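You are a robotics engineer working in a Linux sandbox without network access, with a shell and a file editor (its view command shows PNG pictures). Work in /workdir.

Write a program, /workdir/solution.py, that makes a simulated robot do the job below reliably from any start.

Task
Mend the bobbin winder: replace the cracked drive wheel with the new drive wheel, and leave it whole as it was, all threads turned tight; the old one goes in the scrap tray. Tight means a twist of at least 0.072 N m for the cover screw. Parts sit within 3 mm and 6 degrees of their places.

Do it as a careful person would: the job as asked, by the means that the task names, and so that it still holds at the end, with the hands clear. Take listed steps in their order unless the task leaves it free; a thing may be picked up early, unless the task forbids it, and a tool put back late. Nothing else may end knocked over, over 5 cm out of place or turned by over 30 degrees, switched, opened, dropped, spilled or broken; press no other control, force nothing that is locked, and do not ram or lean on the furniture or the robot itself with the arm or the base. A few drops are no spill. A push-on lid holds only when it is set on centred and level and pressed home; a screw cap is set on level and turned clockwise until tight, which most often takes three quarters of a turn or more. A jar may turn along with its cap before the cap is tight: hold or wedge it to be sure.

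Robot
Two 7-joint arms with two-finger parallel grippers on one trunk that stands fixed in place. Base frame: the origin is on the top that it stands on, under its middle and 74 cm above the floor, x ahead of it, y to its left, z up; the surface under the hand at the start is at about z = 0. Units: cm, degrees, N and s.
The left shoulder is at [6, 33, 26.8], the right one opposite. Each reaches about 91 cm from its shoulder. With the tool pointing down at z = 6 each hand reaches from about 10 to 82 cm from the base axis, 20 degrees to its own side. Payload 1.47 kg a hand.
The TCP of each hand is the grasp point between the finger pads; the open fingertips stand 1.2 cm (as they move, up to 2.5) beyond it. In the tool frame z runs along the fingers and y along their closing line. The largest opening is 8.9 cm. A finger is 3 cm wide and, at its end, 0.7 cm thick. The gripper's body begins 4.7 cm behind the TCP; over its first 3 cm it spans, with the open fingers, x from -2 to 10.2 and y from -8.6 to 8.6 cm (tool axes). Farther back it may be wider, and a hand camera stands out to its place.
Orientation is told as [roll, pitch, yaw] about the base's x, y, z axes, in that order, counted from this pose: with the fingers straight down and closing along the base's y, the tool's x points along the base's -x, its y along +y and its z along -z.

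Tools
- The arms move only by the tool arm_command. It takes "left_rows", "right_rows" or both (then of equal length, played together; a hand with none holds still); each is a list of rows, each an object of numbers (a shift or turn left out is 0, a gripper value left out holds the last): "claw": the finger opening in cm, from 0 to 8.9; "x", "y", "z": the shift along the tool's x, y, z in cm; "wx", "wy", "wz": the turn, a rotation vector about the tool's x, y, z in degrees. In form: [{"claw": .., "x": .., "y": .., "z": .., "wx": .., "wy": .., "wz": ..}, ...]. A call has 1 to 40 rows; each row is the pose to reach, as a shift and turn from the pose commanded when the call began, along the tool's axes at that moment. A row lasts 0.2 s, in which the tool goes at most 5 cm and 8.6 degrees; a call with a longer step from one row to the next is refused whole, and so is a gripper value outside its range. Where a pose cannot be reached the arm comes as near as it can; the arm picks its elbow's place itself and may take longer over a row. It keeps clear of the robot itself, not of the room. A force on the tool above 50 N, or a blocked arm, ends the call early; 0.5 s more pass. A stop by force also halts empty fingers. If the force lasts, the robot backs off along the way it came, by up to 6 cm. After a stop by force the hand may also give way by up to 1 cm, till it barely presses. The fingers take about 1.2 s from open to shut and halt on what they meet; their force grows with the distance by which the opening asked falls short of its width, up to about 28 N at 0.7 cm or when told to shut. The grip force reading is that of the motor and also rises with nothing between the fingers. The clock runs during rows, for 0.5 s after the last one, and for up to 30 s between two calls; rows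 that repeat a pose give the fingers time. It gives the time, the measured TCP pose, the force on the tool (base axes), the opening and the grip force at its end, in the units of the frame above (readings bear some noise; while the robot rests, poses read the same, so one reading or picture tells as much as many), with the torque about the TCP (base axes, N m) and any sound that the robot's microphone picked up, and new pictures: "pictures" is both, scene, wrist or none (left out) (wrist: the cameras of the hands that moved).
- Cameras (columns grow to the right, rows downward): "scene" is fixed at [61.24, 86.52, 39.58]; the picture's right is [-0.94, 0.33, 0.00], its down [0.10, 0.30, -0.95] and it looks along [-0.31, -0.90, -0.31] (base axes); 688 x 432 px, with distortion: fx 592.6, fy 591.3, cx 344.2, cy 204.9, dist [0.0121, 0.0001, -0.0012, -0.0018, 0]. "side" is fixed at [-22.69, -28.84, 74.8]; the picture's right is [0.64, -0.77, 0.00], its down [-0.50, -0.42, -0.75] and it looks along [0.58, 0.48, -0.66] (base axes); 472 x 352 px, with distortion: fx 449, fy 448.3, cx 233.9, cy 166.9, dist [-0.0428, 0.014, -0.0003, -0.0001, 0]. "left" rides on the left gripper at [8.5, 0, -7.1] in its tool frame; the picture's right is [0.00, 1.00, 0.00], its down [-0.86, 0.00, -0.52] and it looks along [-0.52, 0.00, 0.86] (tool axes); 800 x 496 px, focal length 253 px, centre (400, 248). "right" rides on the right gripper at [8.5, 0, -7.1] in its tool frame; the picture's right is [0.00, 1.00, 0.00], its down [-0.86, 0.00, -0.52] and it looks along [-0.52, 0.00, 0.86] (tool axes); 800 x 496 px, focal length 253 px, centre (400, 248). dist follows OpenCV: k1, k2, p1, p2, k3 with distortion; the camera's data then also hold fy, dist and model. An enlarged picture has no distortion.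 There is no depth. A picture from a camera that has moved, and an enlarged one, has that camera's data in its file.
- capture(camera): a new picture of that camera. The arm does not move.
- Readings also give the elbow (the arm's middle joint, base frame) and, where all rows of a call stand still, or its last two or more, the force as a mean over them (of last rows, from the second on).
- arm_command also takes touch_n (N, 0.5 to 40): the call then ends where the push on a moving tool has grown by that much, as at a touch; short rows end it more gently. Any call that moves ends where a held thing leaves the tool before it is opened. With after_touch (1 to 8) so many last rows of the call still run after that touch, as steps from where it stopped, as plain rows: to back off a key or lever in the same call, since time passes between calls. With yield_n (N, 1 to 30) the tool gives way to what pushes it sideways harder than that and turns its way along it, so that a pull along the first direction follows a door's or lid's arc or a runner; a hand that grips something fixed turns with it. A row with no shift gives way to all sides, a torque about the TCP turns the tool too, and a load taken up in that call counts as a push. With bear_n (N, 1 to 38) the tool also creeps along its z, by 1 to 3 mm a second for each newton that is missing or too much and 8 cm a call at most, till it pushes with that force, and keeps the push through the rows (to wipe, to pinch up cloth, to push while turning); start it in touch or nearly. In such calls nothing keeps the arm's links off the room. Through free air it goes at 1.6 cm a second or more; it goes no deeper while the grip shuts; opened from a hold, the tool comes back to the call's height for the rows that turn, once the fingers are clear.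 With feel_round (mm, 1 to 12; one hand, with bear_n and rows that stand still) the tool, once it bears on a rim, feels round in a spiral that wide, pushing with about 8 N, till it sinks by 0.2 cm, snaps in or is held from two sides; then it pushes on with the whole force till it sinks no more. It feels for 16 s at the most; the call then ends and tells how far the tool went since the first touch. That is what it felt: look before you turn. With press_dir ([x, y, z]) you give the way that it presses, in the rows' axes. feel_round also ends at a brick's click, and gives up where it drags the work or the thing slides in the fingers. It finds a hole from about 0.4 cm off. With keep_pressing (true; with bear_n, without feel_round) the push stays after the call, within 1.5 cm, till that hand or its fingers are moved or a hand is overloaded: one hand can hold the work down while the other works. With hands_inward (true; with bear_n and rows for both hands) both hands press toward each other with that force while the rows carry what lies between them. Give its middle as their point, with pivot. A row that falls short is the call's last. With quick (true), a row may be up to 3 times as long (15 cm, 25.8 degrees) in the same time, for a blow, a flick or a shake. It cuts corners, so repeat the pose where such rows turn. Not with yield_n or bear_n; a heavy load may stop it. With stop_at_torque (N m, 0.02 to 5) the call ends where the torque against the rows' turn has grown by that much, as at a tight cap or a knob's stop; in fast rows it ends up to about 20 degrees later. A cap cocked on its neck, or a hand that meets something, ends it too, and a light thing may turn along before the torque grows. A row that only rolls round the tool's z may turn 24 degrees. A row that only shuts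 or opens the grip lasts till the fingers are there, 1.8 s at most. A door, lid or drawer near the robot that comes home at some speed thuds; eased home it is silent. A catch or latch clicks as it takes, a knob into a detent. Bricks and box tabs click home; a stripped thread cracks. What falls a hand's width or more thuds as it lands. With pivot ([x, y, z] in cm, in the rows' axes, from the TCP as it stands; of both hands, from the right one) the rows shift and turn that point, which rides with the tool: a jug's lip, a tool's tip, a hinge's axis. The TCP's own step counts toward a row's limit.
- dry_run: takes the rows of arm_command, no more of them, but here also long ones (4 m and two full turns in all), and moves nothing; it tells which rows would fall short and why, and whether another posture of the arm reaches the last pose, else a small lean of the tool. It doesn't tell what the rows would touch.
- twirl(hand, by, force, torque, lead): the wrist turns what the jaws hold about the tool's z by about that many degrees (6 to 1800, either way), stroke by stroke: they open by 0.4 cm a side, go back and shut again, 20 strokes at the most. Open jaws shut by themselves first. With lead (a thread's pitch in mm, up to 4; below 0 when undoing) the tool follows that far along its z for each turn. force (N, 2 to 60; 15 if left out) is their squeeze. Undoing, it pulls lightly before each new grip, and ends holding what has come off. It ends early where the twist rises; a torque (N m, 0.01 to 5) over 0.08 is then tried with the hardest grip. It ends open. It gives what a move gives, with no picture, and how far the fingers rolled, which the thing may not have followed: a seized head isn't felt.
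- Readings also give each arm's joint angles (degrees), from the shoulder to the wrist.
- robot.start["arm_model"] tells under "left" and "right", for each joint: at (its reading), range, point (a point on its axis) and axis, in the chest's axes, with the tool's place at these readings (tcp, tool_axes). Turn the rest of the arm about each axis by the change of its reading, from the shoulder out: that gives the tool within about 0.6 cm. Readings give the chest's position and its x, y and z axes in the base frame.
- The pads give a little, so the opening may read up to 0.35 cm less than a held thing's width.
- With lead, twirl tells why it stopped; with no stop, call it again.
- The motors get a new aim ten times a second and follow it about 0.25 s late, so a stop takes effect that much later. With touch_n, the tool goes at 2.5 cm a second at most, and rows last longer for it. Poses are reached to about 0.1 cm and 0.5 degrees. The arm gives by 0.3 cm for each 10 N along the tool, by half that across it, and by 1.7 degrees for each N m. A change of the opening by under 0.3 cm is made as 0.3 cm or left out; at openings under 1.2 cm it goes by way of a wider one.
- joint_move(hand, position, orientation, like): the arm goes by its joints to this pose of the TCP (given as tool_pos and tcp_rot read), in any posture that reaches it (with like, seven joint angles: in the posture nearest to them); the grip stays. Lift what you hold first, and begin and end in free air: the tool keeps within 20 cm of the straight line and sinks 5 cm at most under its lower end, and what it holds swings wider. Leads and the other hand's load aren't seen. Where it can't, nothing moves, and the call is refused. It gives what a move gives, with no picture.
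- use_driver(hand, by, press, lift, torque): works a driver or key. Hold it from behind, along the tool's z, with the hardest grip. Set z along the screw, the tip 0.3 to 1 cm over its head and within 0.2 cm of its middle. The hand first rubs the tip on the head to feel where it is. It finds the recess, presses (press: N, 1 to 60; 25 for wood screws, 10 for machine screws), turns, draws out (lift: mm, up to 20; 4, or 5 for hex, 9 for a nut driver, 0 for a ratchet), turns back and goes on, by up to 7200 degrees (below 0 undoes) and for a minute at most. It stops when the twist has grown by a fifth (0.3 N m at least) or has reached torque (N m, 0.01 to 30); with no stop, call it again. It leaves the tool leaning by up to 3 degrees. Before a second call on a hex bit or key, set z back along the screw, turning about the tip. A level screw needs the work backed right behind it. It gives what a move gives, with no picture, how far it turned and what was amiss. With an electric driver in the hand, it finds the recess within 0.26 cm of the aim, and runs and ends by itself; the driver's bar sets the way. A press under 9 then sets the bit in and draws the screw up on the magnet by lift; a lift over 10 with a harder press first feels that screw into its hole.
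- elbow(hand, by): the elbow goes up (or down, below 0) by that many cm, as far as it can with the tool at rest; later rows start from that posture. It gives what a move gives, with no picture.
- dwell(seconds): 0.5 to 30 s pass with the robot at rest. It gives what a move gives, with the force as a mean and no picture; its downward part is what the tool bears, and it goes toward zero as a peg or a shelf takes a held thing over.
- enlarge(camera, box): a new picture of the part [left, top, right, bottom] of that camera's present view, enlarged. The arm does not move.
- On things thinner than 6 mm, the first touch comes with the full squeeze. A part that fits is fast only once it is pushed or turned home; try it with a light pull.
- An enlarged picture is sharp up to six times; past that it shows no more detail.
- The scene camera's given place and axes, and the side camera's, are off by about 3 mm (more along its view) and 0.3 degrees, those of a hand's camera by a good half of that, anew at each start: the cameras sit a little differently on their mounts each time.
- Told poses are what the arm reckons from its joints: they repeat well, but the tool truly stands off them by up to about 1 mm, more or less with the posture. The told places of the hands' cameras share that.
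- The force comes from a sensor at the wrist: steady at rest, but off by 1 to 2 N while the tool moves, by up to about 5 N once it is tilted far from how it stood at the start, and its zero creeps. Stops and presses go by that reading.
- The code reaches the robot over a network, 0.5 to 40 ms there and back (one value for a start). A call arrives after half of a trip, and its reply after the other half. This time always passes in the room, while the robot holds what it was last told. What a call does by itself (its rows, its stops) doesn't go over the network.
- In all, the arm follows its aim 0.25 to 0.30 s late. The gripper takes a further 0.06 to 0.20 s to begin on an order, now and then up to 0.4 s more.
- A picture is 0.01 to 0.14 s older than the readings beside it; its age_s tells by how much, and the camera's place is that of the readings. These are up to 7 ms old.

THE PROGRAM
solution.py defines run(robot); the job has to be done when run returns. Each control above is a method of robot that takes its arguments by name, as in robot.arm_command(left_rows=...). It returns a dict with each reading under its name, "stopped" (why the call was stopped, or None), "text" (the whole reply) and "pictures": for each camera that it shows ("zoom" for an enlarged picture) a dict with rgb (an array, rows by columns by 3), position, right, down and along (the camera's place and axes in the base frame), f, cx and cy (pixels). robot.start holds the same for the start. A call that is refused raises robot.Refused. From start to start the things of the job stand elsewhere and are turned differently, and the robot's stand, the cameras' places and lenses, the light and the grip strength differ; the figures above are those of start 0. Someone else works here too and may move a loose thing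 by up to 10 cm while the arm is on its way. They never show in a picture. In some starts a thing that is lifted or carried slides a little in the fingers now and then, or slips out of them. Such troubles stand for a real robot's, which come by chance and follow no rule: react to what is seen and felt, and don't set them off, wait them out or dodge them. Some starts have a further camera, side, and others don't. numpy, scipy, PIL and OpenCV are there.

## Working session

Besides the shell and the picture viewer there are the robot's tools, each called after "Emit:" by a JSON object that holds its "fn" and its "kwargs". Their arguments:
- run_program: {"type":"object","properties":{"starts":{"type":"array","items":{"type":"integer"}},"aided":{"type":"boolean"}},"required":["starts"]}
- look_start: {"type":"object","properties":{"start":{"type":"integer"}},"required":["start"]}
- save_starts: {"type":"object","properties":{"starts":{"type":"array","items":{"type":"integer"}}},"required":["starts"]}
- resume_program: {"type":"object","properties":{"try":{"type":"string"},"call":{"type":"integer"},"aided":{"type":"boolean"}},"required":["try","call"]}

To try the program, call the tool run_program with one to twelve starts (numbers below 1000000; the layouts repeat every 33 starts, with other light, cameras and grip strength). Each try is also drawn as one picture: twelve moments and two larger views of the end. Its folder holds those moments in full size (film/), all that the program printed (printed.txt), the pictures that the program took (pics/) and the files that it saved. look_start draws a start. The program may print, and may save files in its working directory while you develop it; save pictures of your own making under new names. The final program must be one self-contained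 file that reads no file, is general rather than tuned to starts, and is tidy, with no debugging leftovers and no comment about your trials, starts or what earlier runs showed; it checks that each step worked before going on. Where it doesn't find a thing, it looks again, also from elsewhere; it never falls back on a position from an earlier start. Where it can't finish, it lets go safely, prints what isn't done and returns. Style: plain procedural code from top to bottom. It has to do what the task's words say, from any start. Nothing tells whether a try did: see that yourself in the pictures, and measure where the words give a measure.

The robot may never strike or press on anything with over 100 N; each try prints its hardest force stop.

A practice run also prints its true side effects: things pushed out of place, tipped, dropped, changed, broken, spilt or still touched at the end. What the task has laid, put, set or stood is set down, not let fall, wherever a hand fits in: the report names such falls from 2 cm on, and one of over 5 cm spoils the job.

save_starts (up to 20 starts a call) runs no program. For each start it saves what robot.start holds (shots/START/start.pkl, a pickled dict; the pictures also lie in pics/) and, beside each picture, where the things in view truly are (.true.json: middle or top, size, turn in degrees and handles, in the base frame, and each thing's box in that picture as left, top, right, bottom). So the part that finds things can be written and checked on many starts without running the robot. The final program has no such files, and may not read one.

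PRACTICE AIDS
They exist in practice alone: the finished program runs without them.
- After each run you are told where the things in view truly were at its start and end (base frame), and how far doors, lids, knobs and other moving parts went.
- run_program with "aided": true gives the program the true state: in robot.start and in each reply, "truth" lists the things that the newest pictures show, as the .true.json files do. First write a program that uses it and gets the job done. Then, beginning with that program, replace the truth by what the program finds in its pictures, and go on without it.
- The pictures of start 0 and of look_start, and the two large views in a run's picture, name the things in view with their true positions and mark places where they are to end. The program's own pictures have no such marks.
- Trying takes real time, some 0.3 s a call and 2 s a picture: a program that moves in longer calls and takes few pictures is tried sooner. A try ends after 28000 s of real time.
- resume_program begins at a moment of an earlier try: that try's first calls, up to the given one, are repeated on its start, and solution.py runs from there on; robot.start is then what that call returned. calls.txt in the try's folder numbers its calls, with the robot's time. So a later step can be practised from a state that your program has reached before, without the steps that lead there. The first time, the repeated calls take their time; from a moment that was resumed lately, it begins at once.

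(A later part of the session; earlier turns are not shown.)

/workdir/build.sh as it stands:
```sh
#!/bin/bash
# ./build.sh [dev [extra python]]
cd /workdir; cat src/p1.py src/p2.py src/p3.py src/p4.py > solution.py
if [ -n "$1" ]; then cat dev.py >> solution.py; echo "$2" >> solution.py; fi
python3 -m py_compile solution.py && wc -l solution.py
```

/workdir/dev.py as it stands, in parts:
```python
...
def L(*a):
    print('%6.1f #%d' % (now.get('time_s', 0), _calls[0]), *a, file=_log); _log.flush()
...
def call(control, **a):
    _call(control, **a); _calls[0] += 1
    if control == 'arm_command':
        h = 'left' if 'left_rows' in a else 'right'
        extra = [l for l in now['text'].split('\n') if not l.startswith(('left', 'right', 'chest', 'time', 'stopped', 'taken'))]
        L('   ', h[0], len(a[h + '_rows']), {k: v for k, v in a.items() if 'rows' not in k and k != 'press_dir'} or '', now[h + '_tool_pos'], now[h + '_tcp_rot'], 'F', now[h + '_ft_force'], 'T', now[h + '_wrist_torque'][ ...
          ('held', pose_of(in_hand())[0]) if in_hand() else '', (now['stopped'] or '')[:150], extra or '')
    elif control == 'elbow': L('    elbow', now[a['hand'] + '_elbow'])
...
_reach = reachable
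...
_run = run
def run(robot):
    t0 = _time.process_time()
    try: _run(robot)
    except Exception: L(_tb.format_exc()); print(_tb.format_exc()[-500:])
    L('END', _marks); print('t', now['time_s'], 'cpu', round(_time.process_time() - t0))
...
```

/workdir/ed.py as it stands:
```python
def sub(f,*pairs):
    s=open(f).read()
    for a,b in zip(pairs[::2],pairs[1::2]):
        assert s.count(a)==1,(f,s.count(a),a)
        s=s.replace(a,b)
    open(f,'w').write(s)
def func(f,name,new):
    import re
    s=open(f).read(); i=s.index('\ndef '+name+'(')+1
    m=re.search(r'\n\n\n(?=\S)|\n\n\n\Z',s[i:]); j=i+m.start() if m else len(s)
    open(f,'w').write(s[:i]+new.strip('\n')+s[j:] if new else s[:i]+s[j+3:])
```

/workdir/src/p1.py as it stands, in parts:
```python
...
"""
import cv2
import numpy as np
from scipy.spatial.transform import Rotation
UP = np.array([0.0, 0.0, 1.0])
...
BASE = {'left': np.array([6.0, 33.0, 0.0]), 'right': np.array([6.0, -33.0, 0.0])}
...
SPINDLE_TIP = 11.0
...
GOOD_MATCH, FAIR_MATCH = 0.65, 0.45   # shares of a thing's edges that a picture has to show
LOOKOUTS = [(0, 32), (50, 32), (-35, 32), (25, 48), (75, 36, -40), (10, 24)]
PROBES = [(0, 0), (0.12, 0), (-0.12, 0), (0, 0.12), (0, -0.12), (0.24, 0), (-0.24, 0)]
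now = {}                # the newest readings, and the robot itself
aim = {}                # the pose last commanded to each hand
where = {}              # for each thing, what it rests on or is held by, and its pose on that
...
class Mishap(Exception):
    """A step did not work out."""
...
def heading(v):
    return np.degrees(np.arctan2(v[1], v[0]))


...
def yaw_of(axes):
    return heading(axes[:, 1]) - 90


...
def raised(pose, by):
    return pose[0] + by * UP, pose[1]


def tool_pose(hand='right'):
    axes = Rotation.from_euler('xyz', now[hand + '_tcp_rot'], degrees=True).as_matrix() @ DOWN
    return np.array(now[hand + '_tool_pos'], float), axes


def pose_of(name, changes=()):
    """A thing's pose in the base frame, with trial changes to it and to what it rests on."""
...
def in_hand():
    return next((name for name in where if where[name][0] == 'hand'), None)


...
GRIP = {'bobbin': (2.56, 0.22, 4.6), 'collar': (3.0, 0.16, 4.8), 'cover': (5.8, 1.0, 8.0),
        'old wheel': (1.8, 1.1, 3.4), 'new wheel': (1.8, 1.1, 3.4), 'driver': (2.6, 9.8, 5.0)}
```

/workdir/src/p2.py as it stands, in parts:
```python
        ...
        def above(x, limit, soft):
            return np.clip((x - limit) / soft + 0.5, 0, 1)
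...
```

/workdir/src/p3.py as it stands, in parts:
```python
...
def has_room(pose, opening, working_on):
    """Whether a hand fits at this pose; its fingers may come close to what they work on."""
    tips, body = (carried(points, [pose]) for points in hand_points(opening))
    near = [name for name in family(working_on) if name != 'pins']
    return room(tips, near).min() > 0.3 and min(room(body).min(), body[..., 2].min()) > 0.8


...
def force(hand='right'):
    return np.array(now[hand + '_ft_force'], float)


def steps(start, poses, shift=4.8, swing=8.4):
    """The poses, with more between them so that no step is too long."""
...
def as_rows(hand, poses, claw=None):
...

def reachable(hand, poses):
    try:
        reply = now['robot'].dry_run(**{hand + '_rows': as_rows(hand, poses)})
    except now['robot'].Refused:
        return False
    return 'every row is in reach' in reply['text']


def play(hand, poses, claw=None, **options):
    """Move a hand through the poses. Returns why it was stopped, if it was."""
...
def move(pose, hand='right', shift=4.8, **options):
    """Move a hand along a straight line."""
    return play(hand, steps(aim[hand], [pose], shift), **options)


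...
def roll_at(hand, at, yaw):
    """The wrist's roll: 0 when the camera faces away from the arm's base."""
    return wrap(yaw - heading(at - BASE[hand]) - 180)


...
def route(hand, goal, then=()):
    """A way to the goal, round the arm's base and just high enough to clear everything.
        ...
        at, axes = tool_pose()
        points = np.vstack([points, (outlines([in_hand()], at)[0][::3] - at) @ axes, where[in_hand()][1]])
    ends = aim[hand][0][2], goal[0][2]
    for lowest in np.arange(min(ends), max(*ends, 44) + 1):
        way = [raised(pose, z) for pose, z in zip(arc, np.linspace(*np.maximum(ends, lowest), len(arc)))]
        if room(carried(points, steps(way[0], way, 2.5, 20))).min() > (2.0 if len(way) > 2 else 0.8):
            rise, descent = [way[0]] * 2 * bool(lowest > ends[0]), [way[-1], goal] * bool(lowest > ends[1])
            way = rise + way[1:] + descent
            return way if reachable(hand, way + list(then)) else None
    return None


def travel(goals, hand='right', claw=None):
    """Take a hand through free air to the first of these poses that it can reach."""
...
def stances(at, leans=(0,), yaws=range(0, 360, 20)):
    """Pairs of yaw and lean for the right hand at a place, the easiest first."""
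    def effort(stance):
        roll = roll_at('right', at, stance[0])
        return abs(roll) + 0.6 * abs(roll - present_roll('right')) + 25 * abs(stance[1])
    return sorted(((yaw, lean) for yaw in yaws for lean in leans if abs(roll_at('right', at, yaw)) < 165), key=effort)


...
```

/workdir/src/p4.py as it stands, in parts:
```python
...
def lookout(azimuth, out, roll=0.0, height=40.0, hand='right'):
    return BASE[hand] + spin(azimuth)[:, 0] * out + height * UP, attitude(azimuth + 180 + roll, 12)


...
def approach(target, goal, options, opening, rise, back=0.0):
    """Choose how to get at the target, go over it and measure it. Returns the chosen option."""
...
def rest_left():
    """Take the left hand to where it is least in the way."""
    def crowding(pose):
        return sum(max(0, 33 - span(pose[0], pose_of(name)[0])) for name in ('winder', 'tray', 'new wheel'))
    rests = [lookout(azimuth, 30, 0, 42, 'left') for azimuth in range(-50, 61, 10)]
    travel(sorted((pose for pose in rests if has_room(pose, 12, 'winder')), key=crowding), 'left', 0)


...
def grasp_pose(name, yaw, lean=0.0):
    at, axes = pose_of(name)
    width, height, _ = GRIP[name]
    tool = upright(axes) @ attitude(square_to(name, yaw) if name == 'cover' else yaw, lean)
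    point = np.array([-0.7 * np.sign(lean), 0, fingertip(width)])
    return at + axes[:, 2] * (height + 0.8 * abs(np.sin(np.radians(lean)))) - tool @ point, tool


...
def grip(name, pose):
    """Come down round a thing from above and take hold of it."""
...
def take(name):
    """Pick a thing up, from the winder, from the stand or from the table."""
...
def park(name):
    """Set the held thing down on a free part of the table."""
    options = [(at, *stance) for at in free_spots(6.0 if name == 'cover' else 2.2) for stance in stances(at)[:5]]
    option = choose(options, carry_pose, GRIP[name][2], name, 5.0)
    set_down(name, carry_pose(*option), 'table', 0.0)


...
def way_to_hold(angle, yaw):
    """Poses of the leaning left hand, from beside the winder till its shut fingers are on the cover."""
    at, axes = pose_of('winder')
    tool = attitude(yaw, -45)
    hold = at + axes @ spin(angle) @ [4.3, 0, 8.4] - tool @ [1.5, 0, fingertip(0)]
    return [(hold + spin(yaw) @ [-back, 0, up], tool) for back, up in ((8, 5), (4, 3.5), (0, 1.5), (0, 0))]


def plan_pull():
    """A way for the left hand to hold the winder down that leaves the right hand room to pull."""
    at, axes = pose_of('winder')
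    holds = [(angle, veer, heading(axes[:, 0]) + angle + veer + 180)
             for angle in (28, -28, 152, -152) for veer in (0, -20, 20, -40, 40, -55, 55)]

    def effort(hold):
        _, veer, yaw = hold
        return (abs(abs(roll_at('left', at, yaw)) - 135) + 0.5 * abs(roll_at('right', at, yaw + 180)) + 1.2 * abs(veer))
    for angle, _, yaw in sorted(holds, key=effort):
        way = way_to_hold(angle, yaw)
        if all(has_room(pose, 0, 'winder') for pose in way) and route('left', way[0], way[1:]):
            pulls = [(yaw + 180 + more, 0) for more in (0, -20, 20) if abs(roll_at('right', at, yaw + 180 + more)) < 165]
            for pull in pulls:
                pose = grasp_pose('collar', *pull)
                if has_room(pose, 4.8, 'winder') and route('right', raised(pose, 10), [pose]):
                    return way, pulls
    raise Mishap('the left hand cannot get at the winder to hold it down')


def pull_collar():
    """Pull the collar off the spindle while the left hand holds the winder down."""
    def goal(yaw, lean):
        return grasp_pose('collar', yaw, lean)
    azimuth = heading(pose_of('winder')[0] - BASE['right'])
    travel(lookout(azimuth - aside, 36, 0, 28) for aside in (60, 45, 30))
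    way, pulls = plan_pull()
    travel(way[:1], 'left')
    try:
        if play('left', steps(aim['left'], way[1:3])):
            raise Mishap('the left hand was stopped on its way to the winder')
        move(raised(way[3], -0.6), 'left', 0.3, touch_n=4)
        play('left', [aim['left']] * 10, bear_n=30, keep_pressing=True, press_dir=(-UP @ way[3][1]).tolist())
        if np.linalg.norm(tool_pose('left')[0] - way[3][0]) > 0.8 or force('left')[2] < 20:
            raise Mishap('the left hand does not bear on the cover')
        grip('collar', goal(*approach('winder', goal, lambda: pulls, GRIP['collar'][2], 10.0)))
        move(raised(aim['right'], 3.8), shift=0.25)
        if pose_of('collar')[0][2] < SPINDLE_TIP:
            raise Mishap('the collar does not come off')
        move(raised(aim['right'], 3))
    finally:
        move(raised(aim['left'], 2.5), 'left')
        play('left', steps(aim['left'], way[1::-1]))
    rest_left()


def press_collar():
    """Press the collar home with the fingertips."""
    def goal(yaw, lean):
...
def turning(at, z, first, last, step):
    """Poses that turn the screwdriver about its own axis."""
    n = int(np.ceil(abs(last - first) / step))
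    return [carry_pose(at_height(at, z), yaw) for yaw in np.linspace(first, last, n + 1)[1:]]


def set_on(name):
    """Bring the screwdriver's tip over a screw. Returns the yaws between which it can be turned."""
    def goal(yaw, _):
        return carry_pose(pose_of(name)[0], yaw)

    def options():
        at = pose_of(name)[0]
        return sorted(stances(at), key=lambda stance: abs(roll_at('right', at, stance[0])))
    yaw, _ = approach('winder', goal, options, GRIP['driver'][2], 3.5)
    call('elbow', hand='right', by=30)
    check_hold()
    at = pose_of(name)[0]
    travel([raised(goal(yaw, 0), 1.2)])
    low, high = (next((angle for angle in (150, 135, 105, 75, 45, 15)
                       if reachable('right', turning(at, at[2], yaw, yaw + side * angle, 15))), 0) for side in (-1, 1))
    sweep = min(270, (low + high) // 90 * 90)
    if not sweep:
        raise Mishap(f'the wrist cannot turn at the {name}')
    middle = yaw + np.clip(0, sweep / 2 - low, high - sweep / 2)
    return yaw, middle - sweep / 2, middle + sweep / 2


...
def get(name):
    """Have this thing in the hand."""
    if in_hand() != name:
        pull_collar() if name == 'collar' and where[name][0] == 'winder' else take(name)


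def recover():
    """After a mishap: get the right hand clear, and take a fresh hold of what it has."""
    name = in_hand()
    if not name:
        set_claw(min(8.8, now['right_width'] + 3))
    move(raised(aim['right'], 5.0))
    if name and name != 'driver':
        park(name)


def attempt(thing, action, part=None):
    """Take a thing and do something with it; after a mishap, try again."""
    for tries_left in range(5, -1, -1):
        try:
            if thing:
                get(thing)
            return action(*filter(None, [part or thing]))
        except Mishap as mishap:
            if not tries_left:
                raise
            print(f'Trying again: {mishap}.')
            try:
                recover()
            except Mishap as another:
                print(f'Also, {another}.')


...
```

```bash
cd /workdir && for s in 2 14; do echo == $s; cut -c1-330 runs/024_start$s/log.txt | sed -n '/STEP collar/,$p' | head -48; done
```

```text
== 2
  46.0 #43 STEP collar park ()
  48.6 #45     r 10 {'quick': True} [41.38, -26.63, 28.04] [0.0, 11.9, -169.6] F [0.0, 0.2, 0.1] T -0.01 w 4.55 el 54 J7 12   
  48.6 #46       unreachable left 15 [  7.67 -13.67  11.17] -22 left hand would fall short: row 11, 12, 13, 14, 15 (row 11: the arm would meet the robot's body; short by 5.2 cm and 17.0 degrees; no clear posture reaches the last pose from here; it does with the tool turned by [6.0, 14.0, 0.0] degrees about the base axes)
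  48.6 #47       unreachable left 14 [  7.79 -13.48  11.17] -42 left hand would fall short: row 10, 11, 12, 13, 14 (row 10: the arm would meet the robot's body; short by 5.4 cm and 20.0 degrees; no clear posture reaches the last pose from here; it does with the tool turned by [-1.0, -13.0, 8.0] degrees about the base axes)
  52.4 #51     l 13 {'quick': True} [-0.53, -13.64, 16.25] [0.0, -44.8, -1.7] F [-0.3, 0.2, 0.6] T -0.01 w 0.0 el 51 J7 -35   
  52.4 #51         OFF [-0.16  0.02  0.08] [0.02 0.2  0.02]
  53.4 #52     l 2  [7.49, -13.92, 12.77] [-0.2, -44.9, -1.7] F [-0.3, 0.5, 0.3] T -0.04 w 0.0 el 51 J7 -37   
  53.4 #52         OFF [-0.13 -0.03  0.1 ] [0.22 0.1  0.02]
  55.5 #53     l 8 {'touch_n': 4} [7.61, -13.92, 11.18] [-0.2, -44.9, -1.6] F [0.1, 0.1, 1.6] T 0.02 w 0.0 el 51 J7 -35  stopped in row 8 (left hand): the force on the tool changed by as much as was asked; the commanded pose now lies on the row's line, as far along as th 
  58.1 #54     l 10 {'bear_n': 30, 'keep_pressing': True} [7.56, -13.93, 11.09] [0.0, -45.7, -1.5] F [0.9, 11.9, 30.3] T 0.09 w 0.0 el 50 J7 -35   
  60.8 #57     r 9 {'quick': True} [12.26, -15.63, 21.19] [0.1, -0.2, 178.5] F [0.3, 0.2, 0.0] T 0.0 w 4.89 el 43 J7 59   
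  61.8 #58     elbow [-5.21, -54.51, 44.11]
  61.8 #59   fit 010_winder [0. 0. 0.] {'winder': 0.75, 'old wheel': 0.0, 'cover': 0.67, 'collar': 0.83, 'first screw': 0.79, 'second screw': 0.83, 'all': 0.76} ('winder', array([ 0.01, -0.03, -0.  ,  0.  ,  0.  , -0.02])) ('cover', array([ 0.  ,  0.  ,  0.  , -0.  ,  0.  , -0.06])) ('second screw', array([-0.  , -0.  ,  0.02]))
  61.8 #59   measured winder True [ 12.29 -15.53  -0.  ] -49.7 [8.79, 8.82] [('in winder', [14.2, -17.8, 5.5], -50.0, 0), ('ive wheel', [24.4, -4.5, 1.1], -119.0, 0), ('eel cover', [12.2, -15.5, 6.9], -50.0, 0), ('bobbin', [31.3, -14.5, 0.6], -68.0, 0), ('ver screw', [9.4, -12.2, 8.0], -50.0, 0), ('ver screw', [15.1, -18.9, 8.0]
  63.1 #61     r 2 {'quick': True} [12.29, -15.59, 15.08] [0.2, -0.2, 178.5] F [0.0, 0.0, 0.6] T 0.01 w 4.89 el 45 J7 67   
  63.9 #62     elbow [-4.71, -54.4, 44.49]
  64.7 #63     r 1  [12.22, -15.61, 12.49] [0.2, -0.2, 178.5] F [0.2, -0.1, 0.1] T 0.0 w 4.84 el 45 J7 67   
  65.9 #64     r 3 {'touch_n': 5} [12.25, -15.54, 11.24] [0.1, -0.2, 178.5] F [0.1, 0.2, 0.2] T 0.0 w 4.84 el 46 J7 67   
  67.2 #65     r 1  [12.24, -15.55, 11.22] [0.1, -0.1, 178.5] F [0.2, 0.7, 0.1] T 0.01 w 2.96 el 46 J7 67   
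  71.0 #66     r 16  [12.21, -15.55, 15.06] [0.1, -0.1, 178.5] F [-0.1, 0.1, 0.3] T 0.0 w 2.96 el 45 J7 66 ('held', array([ 12.24, -15.53,  12.41]))  ['heard: pop']
  71.8 #67     r 1  [12.25, -15.55, 18.1] [0.1, -0.1, 178.5] F [-0.3, 0.2, 0.0] T 0.0 w 2.96 el 44 J7 67 ('held', array([ 12.28, -15.53,  15.45]))  
  72.5 #68     l 1  [7.66, -13.85, 12.42] [-0.2, -44.9, -1.7] F [0.0, 0.2, 0.6] T -0.01 w 0.0 el 51 J7 -37 ('held', array([ 12.27, -15.54,  15.41]))  
  72.5 #68         OFF [ 0.1   0.08 -1.17] [0.34 0.8  0.14]
  73.5 #69     l 2  [-0.41, -13.66, 16.15] [-0.1, -45.2, -1.5] F [0.2, 0.2, 0.5] T 0.0 w 0.0 el 50 J7 -34 ('held', array([ 12.26, -15.53,  15.42]))  
  73.5 #70       unreachable left 13 [34.19 22.74 42.  ] -200 left hand would fall short: row 3, 4, 5, 6, 7, 8, 9, 10, 11, 12, 13 (row 3: the arm would meet the other arm; short by 4.1 cm and 11.0 degrees; another posture of the arm reaches the last pose)
  73.5 #71       unreachable left 11 [31.98 18.   42.  ] -210 left hand would fall short: row 3, 4, 5, 6, 7, 8, 9, 10, 11 (row 3: the arm would meet the other arm; short by 4.5 cm and 12.0 degrees; another posture of the arm reaches the last pose)
  73.5 #72       unreachable left 10 [28.98 13.72 42.  ] -220 left hand would fall short: row 3, 4, 5, 6, 7, 8, 9, 10 (row 3: the arm would meet the other arm; short by 2.9 cm and 8.0 degrees; another posture of the arm reaches the last pose)
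  73.5 #73       unreachable left 8 [25.28 10.02 42.  ] -230 left hand would fall short: row 3, 4, 5, 6, 7, 8 (row 3: the arm would meet the other arm; short by 4.6 cm and 14.0 degrees; another posture of the arm reaches the last pose)
  73.5 #73 MISHAP <run_path>.Mishap: the left hand cannot get there
  73.5 #75    truth [('in winder', [14.2, -17.8, 5.5], -50.0, 0), ('ive wheel', [24.4, -4.5, 1.1], -119.0, 0), ('eel cover', [12.2, -15.6, 6.9], -50.0, 0), ('bobbin', [31.3, -14.5, 0.6], -68.0, 0), ('ver screw', [9.4, -12.2, 8.0], -50.0, 0), ('ver screw', [15.1, -18.9, 8.0], -50.0, 0), ('in collar', [12.2, -15.6, 15.8], -49.0, 0
  74.7 #76     r 2  [12.18, -15.6, 23.06] [0.1, -0.2, 178.5] F [0.0, 0.5, -0.1] T -0.01 w 2.96 el 44 J7 66 ('held', array([ 12.21, -15.58,  20.41]))  
  77.0 #79     r 8 {'quick': True} [32.29, -27.61, 4.82] [0.0, -0.1, 179.9] F [0.1, 0.6, -0.1] T 0.01 w 2.96 el 56 J7 24 ('held', array([ 32.32, -27.59,   2.17]))  
  79.6 #80     r 11 {'touch_n': 3} [32.35, -27.51, 2.69] [0.0, -0.1, 179.9] F [-0.4, 0.4, 1.1] T 0.0 w 2.96 el 56 J7 22 ('held', array([ 32.38, -27.49,   0.04])) stopped in row 11 (right hand): the force on the tool changed by as much as was asked; the commanded pose now lies on the row's line, as far along as  
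  80.8 #81     r 1  [32.35, -27.51, 2.68] [0.1, -0.1, 179.9] F [0.1, 0.3, 0.0] T 0.01 w 4.76 el 56 J7 22   
  81.5 #82     r 1  [32.23, -27.54, 4.63] [0.1, -0.1, 180.0] F [0.2, 0.4, 0.2] T 0.0 w 4.76 el 56 J7 24   
  82.3 #85     r 1 {'quick': True} [32.34, -27.49, 9.13] [0.0, 0.2, 180.0] F [0.0, 0.4, 0.1] T 0.0 w 4.76 el 55 J7 25   
  82.3 #86   fit 011_collar [0. 0. 0.] {'collar': 0.96, 'all': 0.96} ('collar', array([-0.03, -0.04, -0.  ]))
  82.3 #86   measured collar True [ 32.36 -27.53  -0.  ] 179.9 [8.79, 8.82] [('in collar', [32.3, -27.5, 0.5], -48.0, 0)]
  83.2 #88     r 1 {'quick': True} [32.39, -27.51, 6.42] [0.1, -0.1, 180.0] F [-0.1, 0.2, 0.0] T 0.0 w 4.76 el 56 J7 24   
  84.0 #89     r 1  [32.41, -27.51, 4.01] [0.1, -0.1, 180.0] F [0.0, 0.4, 0.0] T 0.0 w 4.76 el 56 J7 23   
  85.2 #90     r 3 {'touch_n': 5} [32.37, -27.49, 2.67] [0.0, 0.0, 180.0] F [-0.1, 0.4, 0.2] T 0.0 w 4.76 el 56 J7 22   
  86.5 #91     r 1  [32.37, -27.49, 2.68] [0.0, 0.0, 179.9] F [-0.2, 0.2, 0.3] T 0.0 w 2.96 el 56 J7 22   
  88.1 #92     r 5 {'touch_n': 9} [32.36, -27.52, 4.9] [0.0, 0.0, 179.9] F [0.0, -0.1, -0.1] T 0.0 w 2.96 el 56 J7 24 ('held', array([ 32.35, -27.56,   2.22]))  
  88.9 #95     r 1 {'quick': True} [32.36, -27.51, 4.88] [0.0, 0.0, 179.9] F [0.0, 0.1, -0.1] T -0.01 w 2.96 el 56 J7 24 ('held', array([ 32.35, -27.55,   2.2 ]))  
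  91.6 #96     r 11 {'touch_n': 3} [32.39, -27.49, 2.66] [0.0, 0.0, 179.9] F [0.4, 0.4, 0.5] T 0.0 w 2.96 el 56 J7 22 ('held', array([ 32.38, -27.53,  -0.02])) stopped in row 11 (right hand): the force on the tool changed by as much as was asked; the commanded pose now lies on the row's line, as far along as  
  92.8 #97     r 1  [32.39, -27.5, 2.66] [0.0, 0.0, 180.0] F [0.1, 0.3, -0.1] T 0.0 w 4.76 el 56 J7 22   
  93.5 #98     r 1  [32.31, -27.49, 4.6] [0.0, 0.1, 179.9] F [0.1, 0.4, -0.1] T 0.0 w 4.76 el 56 J7 23   
  93.5 #98 STEP driver undo ('first screw',)
== 14
  42.6 #40 STEP collar park ()
  46.7 #42     r 12 {'quick': True} [41.98, -33.2, 28.14] [0.0, 12.0, 179.3] F [-0.1, -0.7, -0.3] T 0.03 w 4.64 el 54 J7 3   
  46.7 #42         OFF [-0.02  0.17  0.14] [-0.02  0.    0.1 ]
  46.7 #43       unreachable left 12 [16.24 -5.94 11.18] -30 left hand would fall short: row 8, 9, 10, 11, 12 (row 8: the arm would meet the robot's body; short by 1.4 cm and 7.0 degrees; another posture of the arm reaches the last pose)
  46.7 #44       unreachable left 11 [ 16.06 -10.59  11.18] 26 left hand would fall short: row 7, 8, 9, 10, 11 (row 7: the arm would meet the other arm; short by 2.7 cm and 7.0 degrees; no clear posture reaches the last pose from here; it does with the tool turned by [-10.0, -5.0, -11.0] degrees about the base axes)
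  46.7 #45       unreachable left 12 [16.16 -6.16 11.18] -10 left hand would fall short: row 8, 9, 10, 11, 12 (row 8: the arm would meet the robot's body; short by 0.7 cm and 3.0 degrees; no clear posture reaches the last pose from here; it does with the tool turned by [-10.0, 2.0, -11.0] degrees about the base axes)
  50.1 #49     l 8 {'quick': True} [8.15, -11.07, 16.15] [0.1, -44.8, 5.7] F [-1.0, -0.3, 0.8] T 0.02 w 0.0 el 52 J7 -35   
  50.1 #49         OFF [ 0.11  0.11 -0.03] [-0.05  0.2   0.05]
  52.0 #50     l 2  [15.87, -10.41, 12.67] [0.1, -44.8, 5.7] F [-0.6, -0.2, 0.7] T 0.01 w 0.0 el 52 J7 -36   
  53.9 #51     l 7 {'touch_n': 4} [15.88, -10.41, 11.17] [0.0, -45.3, 5.8] F [-1.0, 0.6, 1.7] T -0.05 w 0.0 el 51 J7 -34  stopped in row 7 (left hand): the force on the tool changed by as much as was asked; the commanded pose now lies on the row's line, as far along as th 
  56.5 #52     l 10 {'bear_n': 30, 'keep_pressing': True} [15.86, -10.41, 11.1] [0.0, -46.2, 6.0] F [-0.2, 10.9, 29.5] T 0.02 w 0.0 el 51 J7 -34   
  58.8 #55     r 7 {'quick': True} [20.52, -8.31, 21.23] [-0.2, 0.0, -174.3] F [0.1, 0.2, -0.1] T 0.01 w 4.64 el 52 J7 36   
  58.8 #56   fit 012_winder [0. 0. 0.] {'winder': 0.71, 'old wheel': 0.0, 'cover': 0.95, 'collar': 0.86, 'first screw': 0.73, 'second screw': 0.83, 'all': 0.85} ('winder', array([-0.  , -0.01, -0.  , -0.  , -0.  , -0.03])) ('cover', array([-0.01, -0.  , -0.  ,  0.  , -0.  ,  0.05]))
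  58.8 #56   measured winder True [20.52 -8.45  0.01] -2.3 [8.76, 8.82] [('in winder', [23.5, -8.6, 5.5], -2.0, 0), ('ive wheel', [26.7, -28.1, 1.1], -121.0, 0), ('eel cover', [20.5, -8.5, 6.9], -2.0, 0), ('bobbin', [23.6, 3.5, 0.6], 37.0, 0), ('ver screw', [16.1, -8.3, 8.0], -2.0, 0), ('ver screw', [24.9, -8.7, 8.0], -2.0, 0), 
  61.2 #58     r 2 {'quick': True} [20.45, -8.49, 15.14] [-0.1, 0.1, -174.3] F [0.0, -0.1, 0.0] T 0.0 w 4.64 el 54 J7 40   
  62.3 #59     r 1  [20.5, -8.47, 12.62] [0.0, 0.0, -174.3] F [-0.1, -0.1, 0.0] T 0.01 w 4.64 el 55 J7 44   
  63.5 #60     r 3 {'touch_n': 5} [20.51, -8.42, 11.31] [-0.1, 0.0, -174.3] F [-0.1, 0.1, 0.1] T 0.01 w 4.64 el 55 J7 45   
  64.9 #61     r 1  [20.5, -8.45, 11.29] [0.0, 0.1, -174.3] F [0.0, -1.3, 0.3] T 0.02 w 2.96 el 55 J7 45   
  68.7 #62     r 16  [20.5, -8.4, 15.05] [-0.1, 0.1, -174.3] F [0.1, -0.2, -0.1] T 0.0 w 2.96 el 54 J7 45 ('held', array([20.51, -8.4 , 12.33]))  ['heard: pop']
  69.5 #63     r 1  [20.43, -8.51, 18.04] [0.1, 0.0, -174.3] F [-0.1, 0.0, 0.2] T 0.0 w 2.96 el 53 J7 44 ('held', array([20.43, -8.52, 15.32]))  
  70.3 #64     l 1  [15.91, -10.37, 12.44] [0.0, -45.3, 5.7] F [-1.3, 0.5, 0.5] T -0.08 w 0.0 el 52 J7 -36 ('held', array([20.44, -8.49, 15.31]))  
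  70.3 #64         OFF [ 0.05  0.04 -1.16] [0.21 0.9  0.21]
  71.2 #65     l 2  [8.15, -11.22, 16.23] [0.1, -44.8, 5.7] F [-0.9, 0.0, 0.4] T -0.03 w 0.0 el 52 J7 -35 ('held', array([20.44, -8.48, 15.32]))  
  71.2 #66       unreachable left 8 [28.98 13.72 42.  ] -220 left hand would fall short: row 2, 3, 4, 5, 6, 7, 8 (row 2: the arm would meet the other arm; short by 4.7 cm and 15.0 degrees; another posture of the arm reaches the last pose)
  71.2 #67       unreachable left 7 [25.28 10.02 42.  ] -230 left hand would fall short: row 2, 3, 4, 5, 6, 7 (row 2: the arm would meet the other arm; short by 1.3 cm and 4.0 degrees; another posture of the arm reaches the last pose)
  71.2 #67 MISHAP <run_path>.Mishap: the left hand cannot get there
  71.2 #69    truth [('in winder', [23.5, -8.6, 5.5], -2.0, 0), ('ive wheel', [26.7, -28.1, 1.1], -121.0, 0), ('eel cover', [20.5, -8.5, 6.9], -2.0, 0), ('bobbin', [23.6, 3.5, 0.6], 37.0, 0), ('ver screw', [16.1, -8.3, 8.0], -2.0, 0), ('ver screw', [24.9, -8.7, 8.0], -2.0, 0), ('in collar', [20.5, -8.5, 15.7], -2.0, 0), ('leafle
  72.5 #70     r 2  [20.49, -8.48, 23.01] [0.1, -0.1, -174.3] F [-0.3, 0.0, -0.4] T 0.0 w 2.96 el 53 J7 44 ('held', array([20.49, -8.49, 20.29]))  
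  74.8 #73     r 7 {'quick': True} [38.57, -12.41, 4.93] [0.2, 0.3, 159.9] F [-0.1, -0.1, 0.2] T 0.0 w 2.96 el 56 J7 54 ('held', array([ 38.58, -12.43,   2.21]))  
  77.5 #74     r 11 {'touch_n': 3} [38.52, -12.35, 2.74] [0.2, 0.3, 159.9] F [0.0, -0.1, 0.1] T 0.01 w 2.96 el 55 J7 55 ('held', array([ 38.53, -12.37,   0.02])) stopped in row 11 (right hand): the force on the tool changed by as much as was asked; the commanded pose now lies on the row's line, as far along as  
  78.7 #75     r 1  [38.51, -12.35, 2.74] [0.2, 0.3, 159.9] F [-0.2, -0.2, 0.1] T 0.01 w 4.76 el 55 J7 55   
  79.5 #76     r 1  [38.47, -12.43, 4.71] [0.1, 0.3, 159.9] F [-0.2, -0.1, 0.2] T 0.01 w 4.76 el 56 J7 54   
  80.4 #79     r 1 {'quick': True} [38.55, -12.36, 9.14] [-0.3, 0.1, 159.9] F [-0.3, -0.2, 0.0] T 0.0 w 4.76 el 56 J7 52   
  80.4 #80   fit 013_collar [0. 0. 0.] {'collar': 0.94, 'all': 0.94} ('collar', array([-0.03,  0.02,  0.  ]))
  80.4 #80   measured collar True [ 38.5  -12.36   0.  ] 159.9 [8.76, 8.82] [('in collar', [38.5, -12.4, 0.5], -28.0, 0)]
  81.3 #82     r 1 {'quick': True} [38.47, -12.36, 6.48] [-0.1, 0.0, 159.9] F [0.0, -0.2, 0.2] T 0.0 w 4.76 el 56 J7 53   
  82.1 #83     r 1  [38.53, -12.39, 3.93] [0.1, -0.2, 160.0] F [-0.3, 0.3, 0.4] T 0.01 w 4.76 el 55 J7 54   
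  83.3 #84     r 3 {'touch_n': 5} [38.51, -12.35, 2.61] [0.1, -0.2, 159.9] F [-0.4, -0.1, 0.0] T 0.01 w 4.76 el 55 J7 54   
  84.7 #85     r 1  [38.51, -12.35, 2.61] [0.0, -0.1, 159.9] F [-0.2, 0.3, 0.6] T 0.01 w 2.96 el 55 J7 54   
  86.3 #86     r 5 {'touch_n': 9} [38.48, -12.39, 4.89] [0.0, -0.2, 159.9] F [-0.5, -0.3, -0.1] T 0.01 w 2.96 el 56 J7 53 ('held', array([ 38.46, -12.4 ,   2.28]))  
  87.2 #89     r 1 {'quick': True} [38.58, -12.4, 4.84] [0.0, -0.1, 160.0] F [-0.4, -0.2, 0.2] T 0.01 w 2.96 el 56 J7 53 ('held', array([ 38.57, -12.41,   2.23]))  
  90.0 #90     r 11 {'touch_n': 3} [38.54, -12.42, 2.62] [0.0, -0.1, 159.9] F [-0.2, 0.0, 0.6] T 0.01 w 2.96 el 55 J7 54 ('held', array([ 38.53, -12.43,   0.01])) stopped in row 11 (right hand): the force on the tool changed by as much as was asked; the commanded pose now lies on the row's line, as far along as  
  91.2 #91     r 1  [38.53, -12.42, 2.62] [0.0, -0.1, 159.9] F [-0.2, 0.0, 0.2] T 0.01 w 4.76 el 55 J7 54   
  91.9 #92     r 1  [38.54, -12.42, 4.57] [0.0, -0.1, 160.0] F [-0.1, -0.2, -0.2] T 0.01 w 4.76 el 56 J7 53   
  91.9 #92 STEP driver undo ('first screw',)
  91.9 #92 END [0, 14, 26, 43, 92]
```

```bash
cd /workdir && cat > tmp.py <<'EOF'
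from ed import *
func('src/p3.py','reachable','''
def reachable(*legs):
    """Whether the arms can follow these legs one after another; each is a hand and its poses."""
    stages = [dict(aim)]
    for hand, poses in legs:
        stages += [{**stages[-1], hand: pose} for pose in poses]
    rows = {hand + '_rows': as_rows(hand, [stage[hand] for stage in stages[1:]]) for hand, _ in legs}
    try:
        return 'every row is in reach' in now['robot'].dry_run(**rows)['text']
    except now['robot'].Refused:
        return False
''')
sub('src/p3.py',"reachable(hand, way + list(then))","reachable((hand, way + list(then)))")
sub('src/p4.py',"reachable('right', turning(at, at[2], yaw, yaw + side * angle, 15))","reachable(('right', turning(at, at[2], yaw, yaw + side * angle, 15)))")
func('src/p4.py','plan_pull','''
def pull_plans():
    """Ways for the left hand to hold the winder down that leave the right hand room to pull.

    Each is the left hand's way, the right hand's stance, and where the right hand waits meanwhile.
    """
    at, axes = pose_of('winder')
    holds = [(angle, veer, heading(axes[:, 0]) + angle + veer + 180)
             for angle in (28, -28, 152, -152) for veer in (0, -20, 20, -40, 40, -55, 55)]

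    def effort(hold):
        _, veer, yaw = hold
        return abs(abs(roll_at('left', at, yaw)) - 135) + 0.5 * abs(roll_at('right', at, yaw + 180)) + 1.2 * abs(veer)
    for angle, _, yaw in sorted(holds, key=effort):
        way = way_to_hold(angle, yaw)
        left = all(has_room(pose, 0, 'winder') for pose in way) and route('left', way[0], way[1:])
        for stance in stances(at, (0,), yaw + np.array([180, 160, 200])) if left else ():
            pose = grasp_pose('collar', *stance)
            right = has_room(pose, 4.8, 'winder') and route('right', raised(pose, 10), [pose])
            if right and reachable(('left', left + way[1:]), ('right', right + [pose])):
                yield way, stance, aim['right']
            elif right and reachable(('right', right), ('left', left + way[1:]), ('right', [pose])):
                yield way, stance, right[-1]
''')
func('src/p4.py','pull_collar','''
def pull_collar():
    """Pull the collar off the spindle while the left hand holds the winder down."""
    def goal(yaw, lean):
        return grasp_pose('collar', yaw, lean)
    azimuth = heading(pose_of('winder')[0] - BASE['right'])
    travel(lookout(azimuth - aside, 36, 0, 28) for aside in (60, 45, 30))
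    way, stance, waiting = pick(pull_plans(), 'the left hand cannot get at the winder to hold it down')
    travel([waiting], claw=GRIP['collar'][2])
    travel(way[:1], 'left')
    try:
        if play('left', steps(aim['left'], way[1:3])):
            raise Mishap('the left hand was stopped on its way to the winder')
        move(raised(way[3], -0.6), 'left', 0.3, touch_n=4)
        play('left', [aim['left']] * 10, bear_n=30, keep_pressing=True, press_dir=(-UP @ way[3][1]).tolist())
        if np.linalg.norm(tool_pose('left')[0] - way[3][0]) > 0.8 or force('left')[2] < 20:
            raise Mishap('the left hand does not bear on the cover')
        grip('collar', goal(*approach('winder', goal, lambda: [stance], GRIP['collar'][2], 10.0)))
        move(raised(aim['right'], 3.8), shift=0.25)
        if pose_of('collar')[0][2] < SPINDLE_TIP:
            raise Mishap('the collar does not come off')
        move(raised(aim['right'], 6))
    finally:
        move(raised(aim['left'], 2.5), 'left')
        play('left', steps(aim['left'], way[1::-1]))
    travel([waiting])
    rest_left()
''')
func('src/p3.py','choose','''
def pick(options, complaint):
    """The first of the options; after each mishap in this step, the next one, as far as they go."""
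    first = list(itertools.islice(options, now['mishaps'] + 1))
    if not first:
        raise Mishap(complaint)
    return first[-1]


def choose(options, goal, opening, working_on, rise):
    """An option whose goal has room for the right hand and can be reached from above."""
    poses = ((option, goal(*option)) for option in options)
    return pick((option for option, pose in poses
                 if has_room(pose, opening, working_on) and route('right', raised(pose, rise), [pose])),
                f'the hand cannot get at the {working_on}')
''')
sub('src/p1.py',"import cv2\n","import itertools\n\nimport cv2\n")
sub('src/p4.py',"""    for tries_left in range(5, -1, -1):
        try:
""","""    for count in range(TRIES):
        now['mishaps'] = count
        try:
""","if not tries_left:","if count == TRIES - 1:",
"""    if in_hand() != name:
        pull_collar() if name == 'collar' and where[name][0] == 'winder' else take(name)""",
"""    if name == 'collar' and where[name][0] == 'winder':
        pull_collar()
    elif in_hand() != name:
        take(name)""",
"""    if name and name != 'driver':
        park(name)""","""    if name and name != 'driver':
        park(name)
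    if 'pins' in where and aim['left'][0][2] < 30:
        travel(lookout(azimuth, 36, 0, 28) for azimuth in (0, -20, 20, -40))
        rest_left()""")
sub('src/p1.py',"LOOKOUTS =","TRIES = 6\nLOOKOUTS =")
sub('dev.py',"""def reachable(hand, poses):
    try: t = now['robot'].dry_run(**{hand + '_rows': as_rows(hand, poses)})['text']
    except now['robot'].Refused as e: t = 'REFUSED ' + str(e)
    _calls[0] += 1
    if 'every row is in reach' not in t: L('      unreachable', hand, len(poses), poses[-1][0], round(yaw_of(poses[-1][1])), ' '.join(t.split())[:260])
    return 'every row is in reach' in t
""","""class _Robot:
    def __init__(s, r): s.r = r; s.last = ''
    def __getattr__(s, k): return getattr(s.r, k)
    def dry_run(s, **a):
        try: out = s.r.dry_run(**a); s.last = out['text']; return out
        except s.r.Refused as e: s.last = 'REFUSED ' + str(e); raise
def reachable(*legs):
    ok = _reach(*legs); _calls[0] += 1
    if not ok:
        t = ' '.join(now['robot'].last.split()); t = t[t.find('('):][:90] if '(' in t else t[:150]
        L('      unreachable', [(h[0], len(p)) for h, p in legs], legs[0][1][-1][0], round(yaw_of(legs[0][1][-1][1])), t)
    return ok
""","try: _run(robot)","try: _run(_Robot(robot))",
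"(now['stopped'] or '')[:150]","(now['stopped'] or '').replace('the force on the tool changed by as much as was asked; the commanded', 'TOUCH#').split('#')[0][:150]")
EOF
python3 tmp.py && ./build.sh dev "STOP_AT=0" && cat runs/024_start50/calls.txt | sed -n 40,50p | cut -c1-150
```

```text
1345 solution.py
40 43.0 s arm_command
41 45.7 s arm_command
42 46.9 s arm_command
43 47.7 s arm_command
44 47.7 s dry_run
45 49.9 s arm_command
46 50.0 s dry_run
47 50.0 s dry_run
48 50.1 s dry_run
49 50.1 s dry_run
50 50.2 s dry_run
```

Emit:
{"fn": "run_program", "kwargs": {"starts": [0,50,2,8], "aided": true}}

```text
start 0: the program ran to its end; ended at 636 s after 471 calls; force stops 0; side effects: none; picture: runs/025_start0/film.png
truly, at the start (base frame, cm): bobbin winder middle [18.6, 1.2, 5.5], turned -88.0 degrees; new drive wheel middle [41.3, 9.1, 1.1], turned -4.0 degrees; wheel cover middle [18.5, 4.2, 6.9], turned -88.0 degrees; bobbin middle [18.5, 4.2, 10.0], turned -88.0 degrees; cover screw middle [18.4, 8.6, 8.0], turned -88.0 degrees; bobbin collar middle [18.5, 4.2, 9.0], turned -88.0 degrees; scrap top [35.8, 27.7, 0.4], turned -109.0 degrees; leaflet middle [56.7, 11.9, 13.3], turned -93.0 degrees; scrap tray middle [35.8, 27.7, 1.1], turned -109.0 degrees; cross screwdriver middle [34.1, -24.1, 7.8], turned -90.0 degrees
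truly, at the end (base frame, cm): bobbin winder middle [18.6, 1.1, 5.5], turned -89.0 degrees; new drive wheel middle [18.5, 4.1, 6.9], turned 0.0 degrees; wheel cover middle [18.6, 4.2, 6.9], turned -89.0 degrees; bobbin middle [18.5, 4.1, 10.0], turned -96.0 degrees; cover screw middle [18.5, 8.5, 8.0], turned -71.0 degrees; cover screw middle [18.6, -0.3, 8.0], turned -45.0 degrees; bobbin collar middle [18.5, 4.1, 9.0], turned 119.0 degrees; cracked drive wheel middle [35.7, 27.7, 1.5], turned -96.0 degrees; scrap top [35.8, 27.7, 0.4], turned -109.0 degrees; cross screwdriver middle [34.1, -24.2, 7.8], turned -57.0 degrees; scrap tray middle [35.8, 27.7, 1.1], turned -109.0 degrees; leaflet middle [56.7, 11.9, 13.3], turned -93.0 degrees
Trying again: the driver does not go down to its seat.
  t 574.8 step 13
The bobbin winder is mended.
t 635.9 cpu 21

start 50: the program ran to its end; ended at 745 s after 725 calls; force stops 0; side effects: bw body is still touched; bw driver is still touched; picture: runs/025_start50/film.png
truly, at the start (base frame, cm): bobbin winder middle [15.1, -19.0, 5.5], turned -25.0 degrees; new drive wheel middle [35.4, -14.0, 1.1], turned -37.0 degrees; wheel cover middle [12.4, -17.7, 6.9], turned -25.0 degrees; bobbin middle [12.4, -17.7, 10.0], turned -25.0 degrees; cover screw middle [8.4, -15.9, 8.0], turned -25.0 degrees; bobbin collar middle [12.4, -17.7, 9.0], turned -25.0 degrees; scrap top [21.1, 5.4, 0.4], turned 44.0 degrees; leaflet middle [48.8, 3.6, 13.3], turned -55.0 degrees; cross screwdriver middle [46.7, -30.5, 7.8], turned -51.0 degrees; scrap tray middle [21.1, 5.4, 1.1], turned 44.0 degrees
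truly, at the end (base frame, cm): bobbin winder middle [10.7, -11.6, 7.6], turned -29.0 degrees; new drive wheel middle [8.5, -10.3, 9.7], turned -57.0 degrees; wheel cover middle [8.6, -10.3, 9.8], turned 150.0 degrees; bobbin middle [26.4, -7.7, 0.6], turned -44.0 degrees; cover screw middle [12.4, -12.6, 9.7], turned 120.0 degrees; cover screw middle [5.0, -8.4, 11.9], turned 176.0 degrees; bobbin collar middle [33.4, -33.8, 0.5], turned 152.0 degrees; cracked drive wheel middle [21.0, 5.5, 1.5], turned 35.0 degrees; scrap top [21.1, 5.4, 0.4], turned 44.0 degrees; cross screwdriver middle [8.5, -6.7, 22.5], turned -118.0 degrees; scrap tray middle [21.1, 5.4, 1.1], turned 44.0 degrees; leaflet middle [48.8, 3.6, 13.3], turned -55.0 degrees
Trying again: the driver does not go into its place.
  t 287.7 step 6
Trying again: the fingers did not close on the cover.
  t 310.2 step 7
Trying again: the second screw has not gone tight.
  t 632.3 step 12
Trying again: the second screw has not gone tight.
  t 645.7 step 12
Trying again: the second screw has not gone tight.
  t 667.7 step 12
Trying again: cannot get a good look at the winder.
  t 696.0 step 12
Trying again: cannot get a good look at the winder.
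  t 721.8 step 12
Stopped: cannot get a good look at the winder. Not done: tighten the second screw; put the screwdriver back; put the collar on; press the collar home; put the bobbin on.
t 745.2 cpu 56

start 2: the program ran to its end; ended at 879 s after 963 calls; force stops 0; side effects: bw body is still touched; bw driver is still touched; picture: runs/025_start2/film.png
truly, at the start (base frame, cm): bobbin winder middle [14.2, -17.8, 5.5], turned -50.0 degrees; new drive wheel middle [24.4, -4.5, 1.1], turned -119.0 degrees; wheel cover middle [12.2, -15.5, 6.9], turned -50.0 degrees; bobbin middle [12.2, -15.5, 10.0], turned -50.0 degrees; cover screw middle [9.4, -12.2, 8.0], turned -50.0 degrees; cover screw middle [15.1, -18.9, 8.0], turned -50.0 degrees; bobbin collar middle [12.2, -15.5, 9.0], turned -50.0 degrees; scrap top [16.5, 3.5, 0.4], turned -30.0 degrees; cross screwdriver middle [49.2, -31.6, 7.8], turned -45.0 degrees; leaflet middle [49.7, 3.1, 13.3], turned -35.0 degrees; scrap tray middle [16.5, 3.5, 1.1], turned -30.0 degrees
truly, at the end (base frame, cm): bobbin winder middle [10.9, -10.8, 7.5], turned -53.0 degrees; new drive wheel middle [9.4, -8.8, 9.5], turned -26.0 degrees; wheel cover middle [9.5, -8.8, 9.6], turned -53.0 degrees; bobbin middle [31.3, -14.5, 0.6], turned -69.0 degrees; cover screw middle [6.9, -5.5, 11.6], turned 48.0 degrees; cover screw middle [12.1, -12.4, 9.6], turned -177.0 degrees; bobbin collar middle [32.3, -27.5, 0.5], turned -42.0 degrees; cracked drive wheel middle [16.5, 3.3, 1.5], turned -75.0 degrees; scrap top [16.5, 3.6, 0.4], turned -30.0 degrees; cross screwdriver middle [9.6, -5.2, 22.7], turned 13.0 degrees; scrap tray middle [16.5, 3.6, 1.1], turned -30.0 degrees; leaflet middle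 [49.7, 3.1, 13.3], turned -35.0 degrees
Trying again: the fingers met something on the way to the collar.
  t 70.3 step 3
Trying again: the new wheel does not go down to its seat.
  t 363.9 step 9
Trying again: the cover does not go down to its seat.
  t 418.1 step 10
Trying again: the cover does not go down to its seat.
  t 466.3 step 10
Trying again: the second screw has not gone tight.
  t 770.4 step 12
Trying again: cannot get a good look at the winder.
  t 791.8 step 12
Trying again: cannot get a good look at the winder.
  t 815.4 step 12
Trying again: cannot get a good look at the winder.
  t 833.8 step 12
Trying again: cannot get a good look at the winder.
  t 858.3 step 12
Stopped: cannot get a good look at the winder. Not done: tighten the second screw; put the screwdriver back; put the collar on; press the collar home; put the bobbin on.
t 879.1 cpu 72

start 8: the program ran to its end; ended at 1548 s after 969 calls; force stops 0; side effects: bw driver is still touched; picture: runs/025_start8/film.png
truly, at the start (base frame, cm): bobbin winder middle [34.6, -17.0, 5.5], turned -3.0 degrees; new drive wheel middle [38.2, -45.8, 1.1], turned 40.0 degrees; wheel cover middle [31.6, -16.8, 6.9], turned -3.0 degrees; bobbin middle [31.6, -16.8, 10.0], turned -3.0 degrees; cover screw middle [27.2, -16.6, 8.0], turned -3.0 degrees; cover screw middle [36.0, -17.0, 8.0], turned -3.0 degrees; bobbin collar middle [31.6, -16.8, 9.0], turned -3.0 degrees; scrap top [16.9, -3.8, 0.4], turned -58.0 degrees; cross screwdriver middle [51.2, -29.6, 7.8], turned -42.0 degrees; leaflet middle [47.0, 11.9, 13.3], turned -39.0 degrees; scrap tray middle [16.9, -3.8, 1.1], turned -58.0 degrees
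truly, at the end (base frame, cm): bobbin winder middle [32.2, -17.3, 5.5], turned -6.0 degrees; new drive wheel middle [29.2, -17.0, 6.9], turned 77.0 degrees; wheel cover middle [29.1, -16.9, 7.0], turned 1.0 degrees; bobbin middle [33.6, -1.9, 0.6], turned 17.0 degrees; cover screw middle [25.0, -16.6, 8.7], turned 164.0 degrees; cover screw middle [33.4, -16.8, 8.0], turned -177.0 degrees; bobbin collar middle [33.7, -31.9, 0.5], turned 7.0 degrees; cracked drive wheel middle [17.0, -3.7, 1.5], turned 35.0 degrees; scrap top [17.0, -3.7, 0.4], turned -58.0 degrees; cross screwdriver middle [33.5, -16.8, 19.4], turned -177.0 degrees; scrap tray middle [17.0, -3.7, 1.1], turned -58.0 degrees; leaflet middle [47.0, 11.9, 13.3], turned -39.0 degrees
Trying again: the cover does not go down to its seat.
  t 329.1 step 10
Trying again: the cover does not go down to its seat.
  t 368.3 step 10
Trying again: cannot get a good look at the winder.
  t 452.2 step 10
Trying again: the cover does not go into its place.
  t 519.7 step 10
Trying again: the first screw has not gone tight.
  t 704.5 step 11
Trying again: the first screw has not gone tight.
  t 856.1 step 11
Trying again: the first screw has not gone tight.
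  t 1040.9 step 11
Trying again: the first screw has not gone tight.
  t 1224.5 step 11
Trying again: the first screw has not gone tight.
  t 1387.7 step 11
Stopped: the first screw has not gone tight. Not done: tighten the first screw; tighten the second screw; put the screwdriver back; put the collar on; press the collar home; put the bobbin on.
t 1547.7 cpu 52
```

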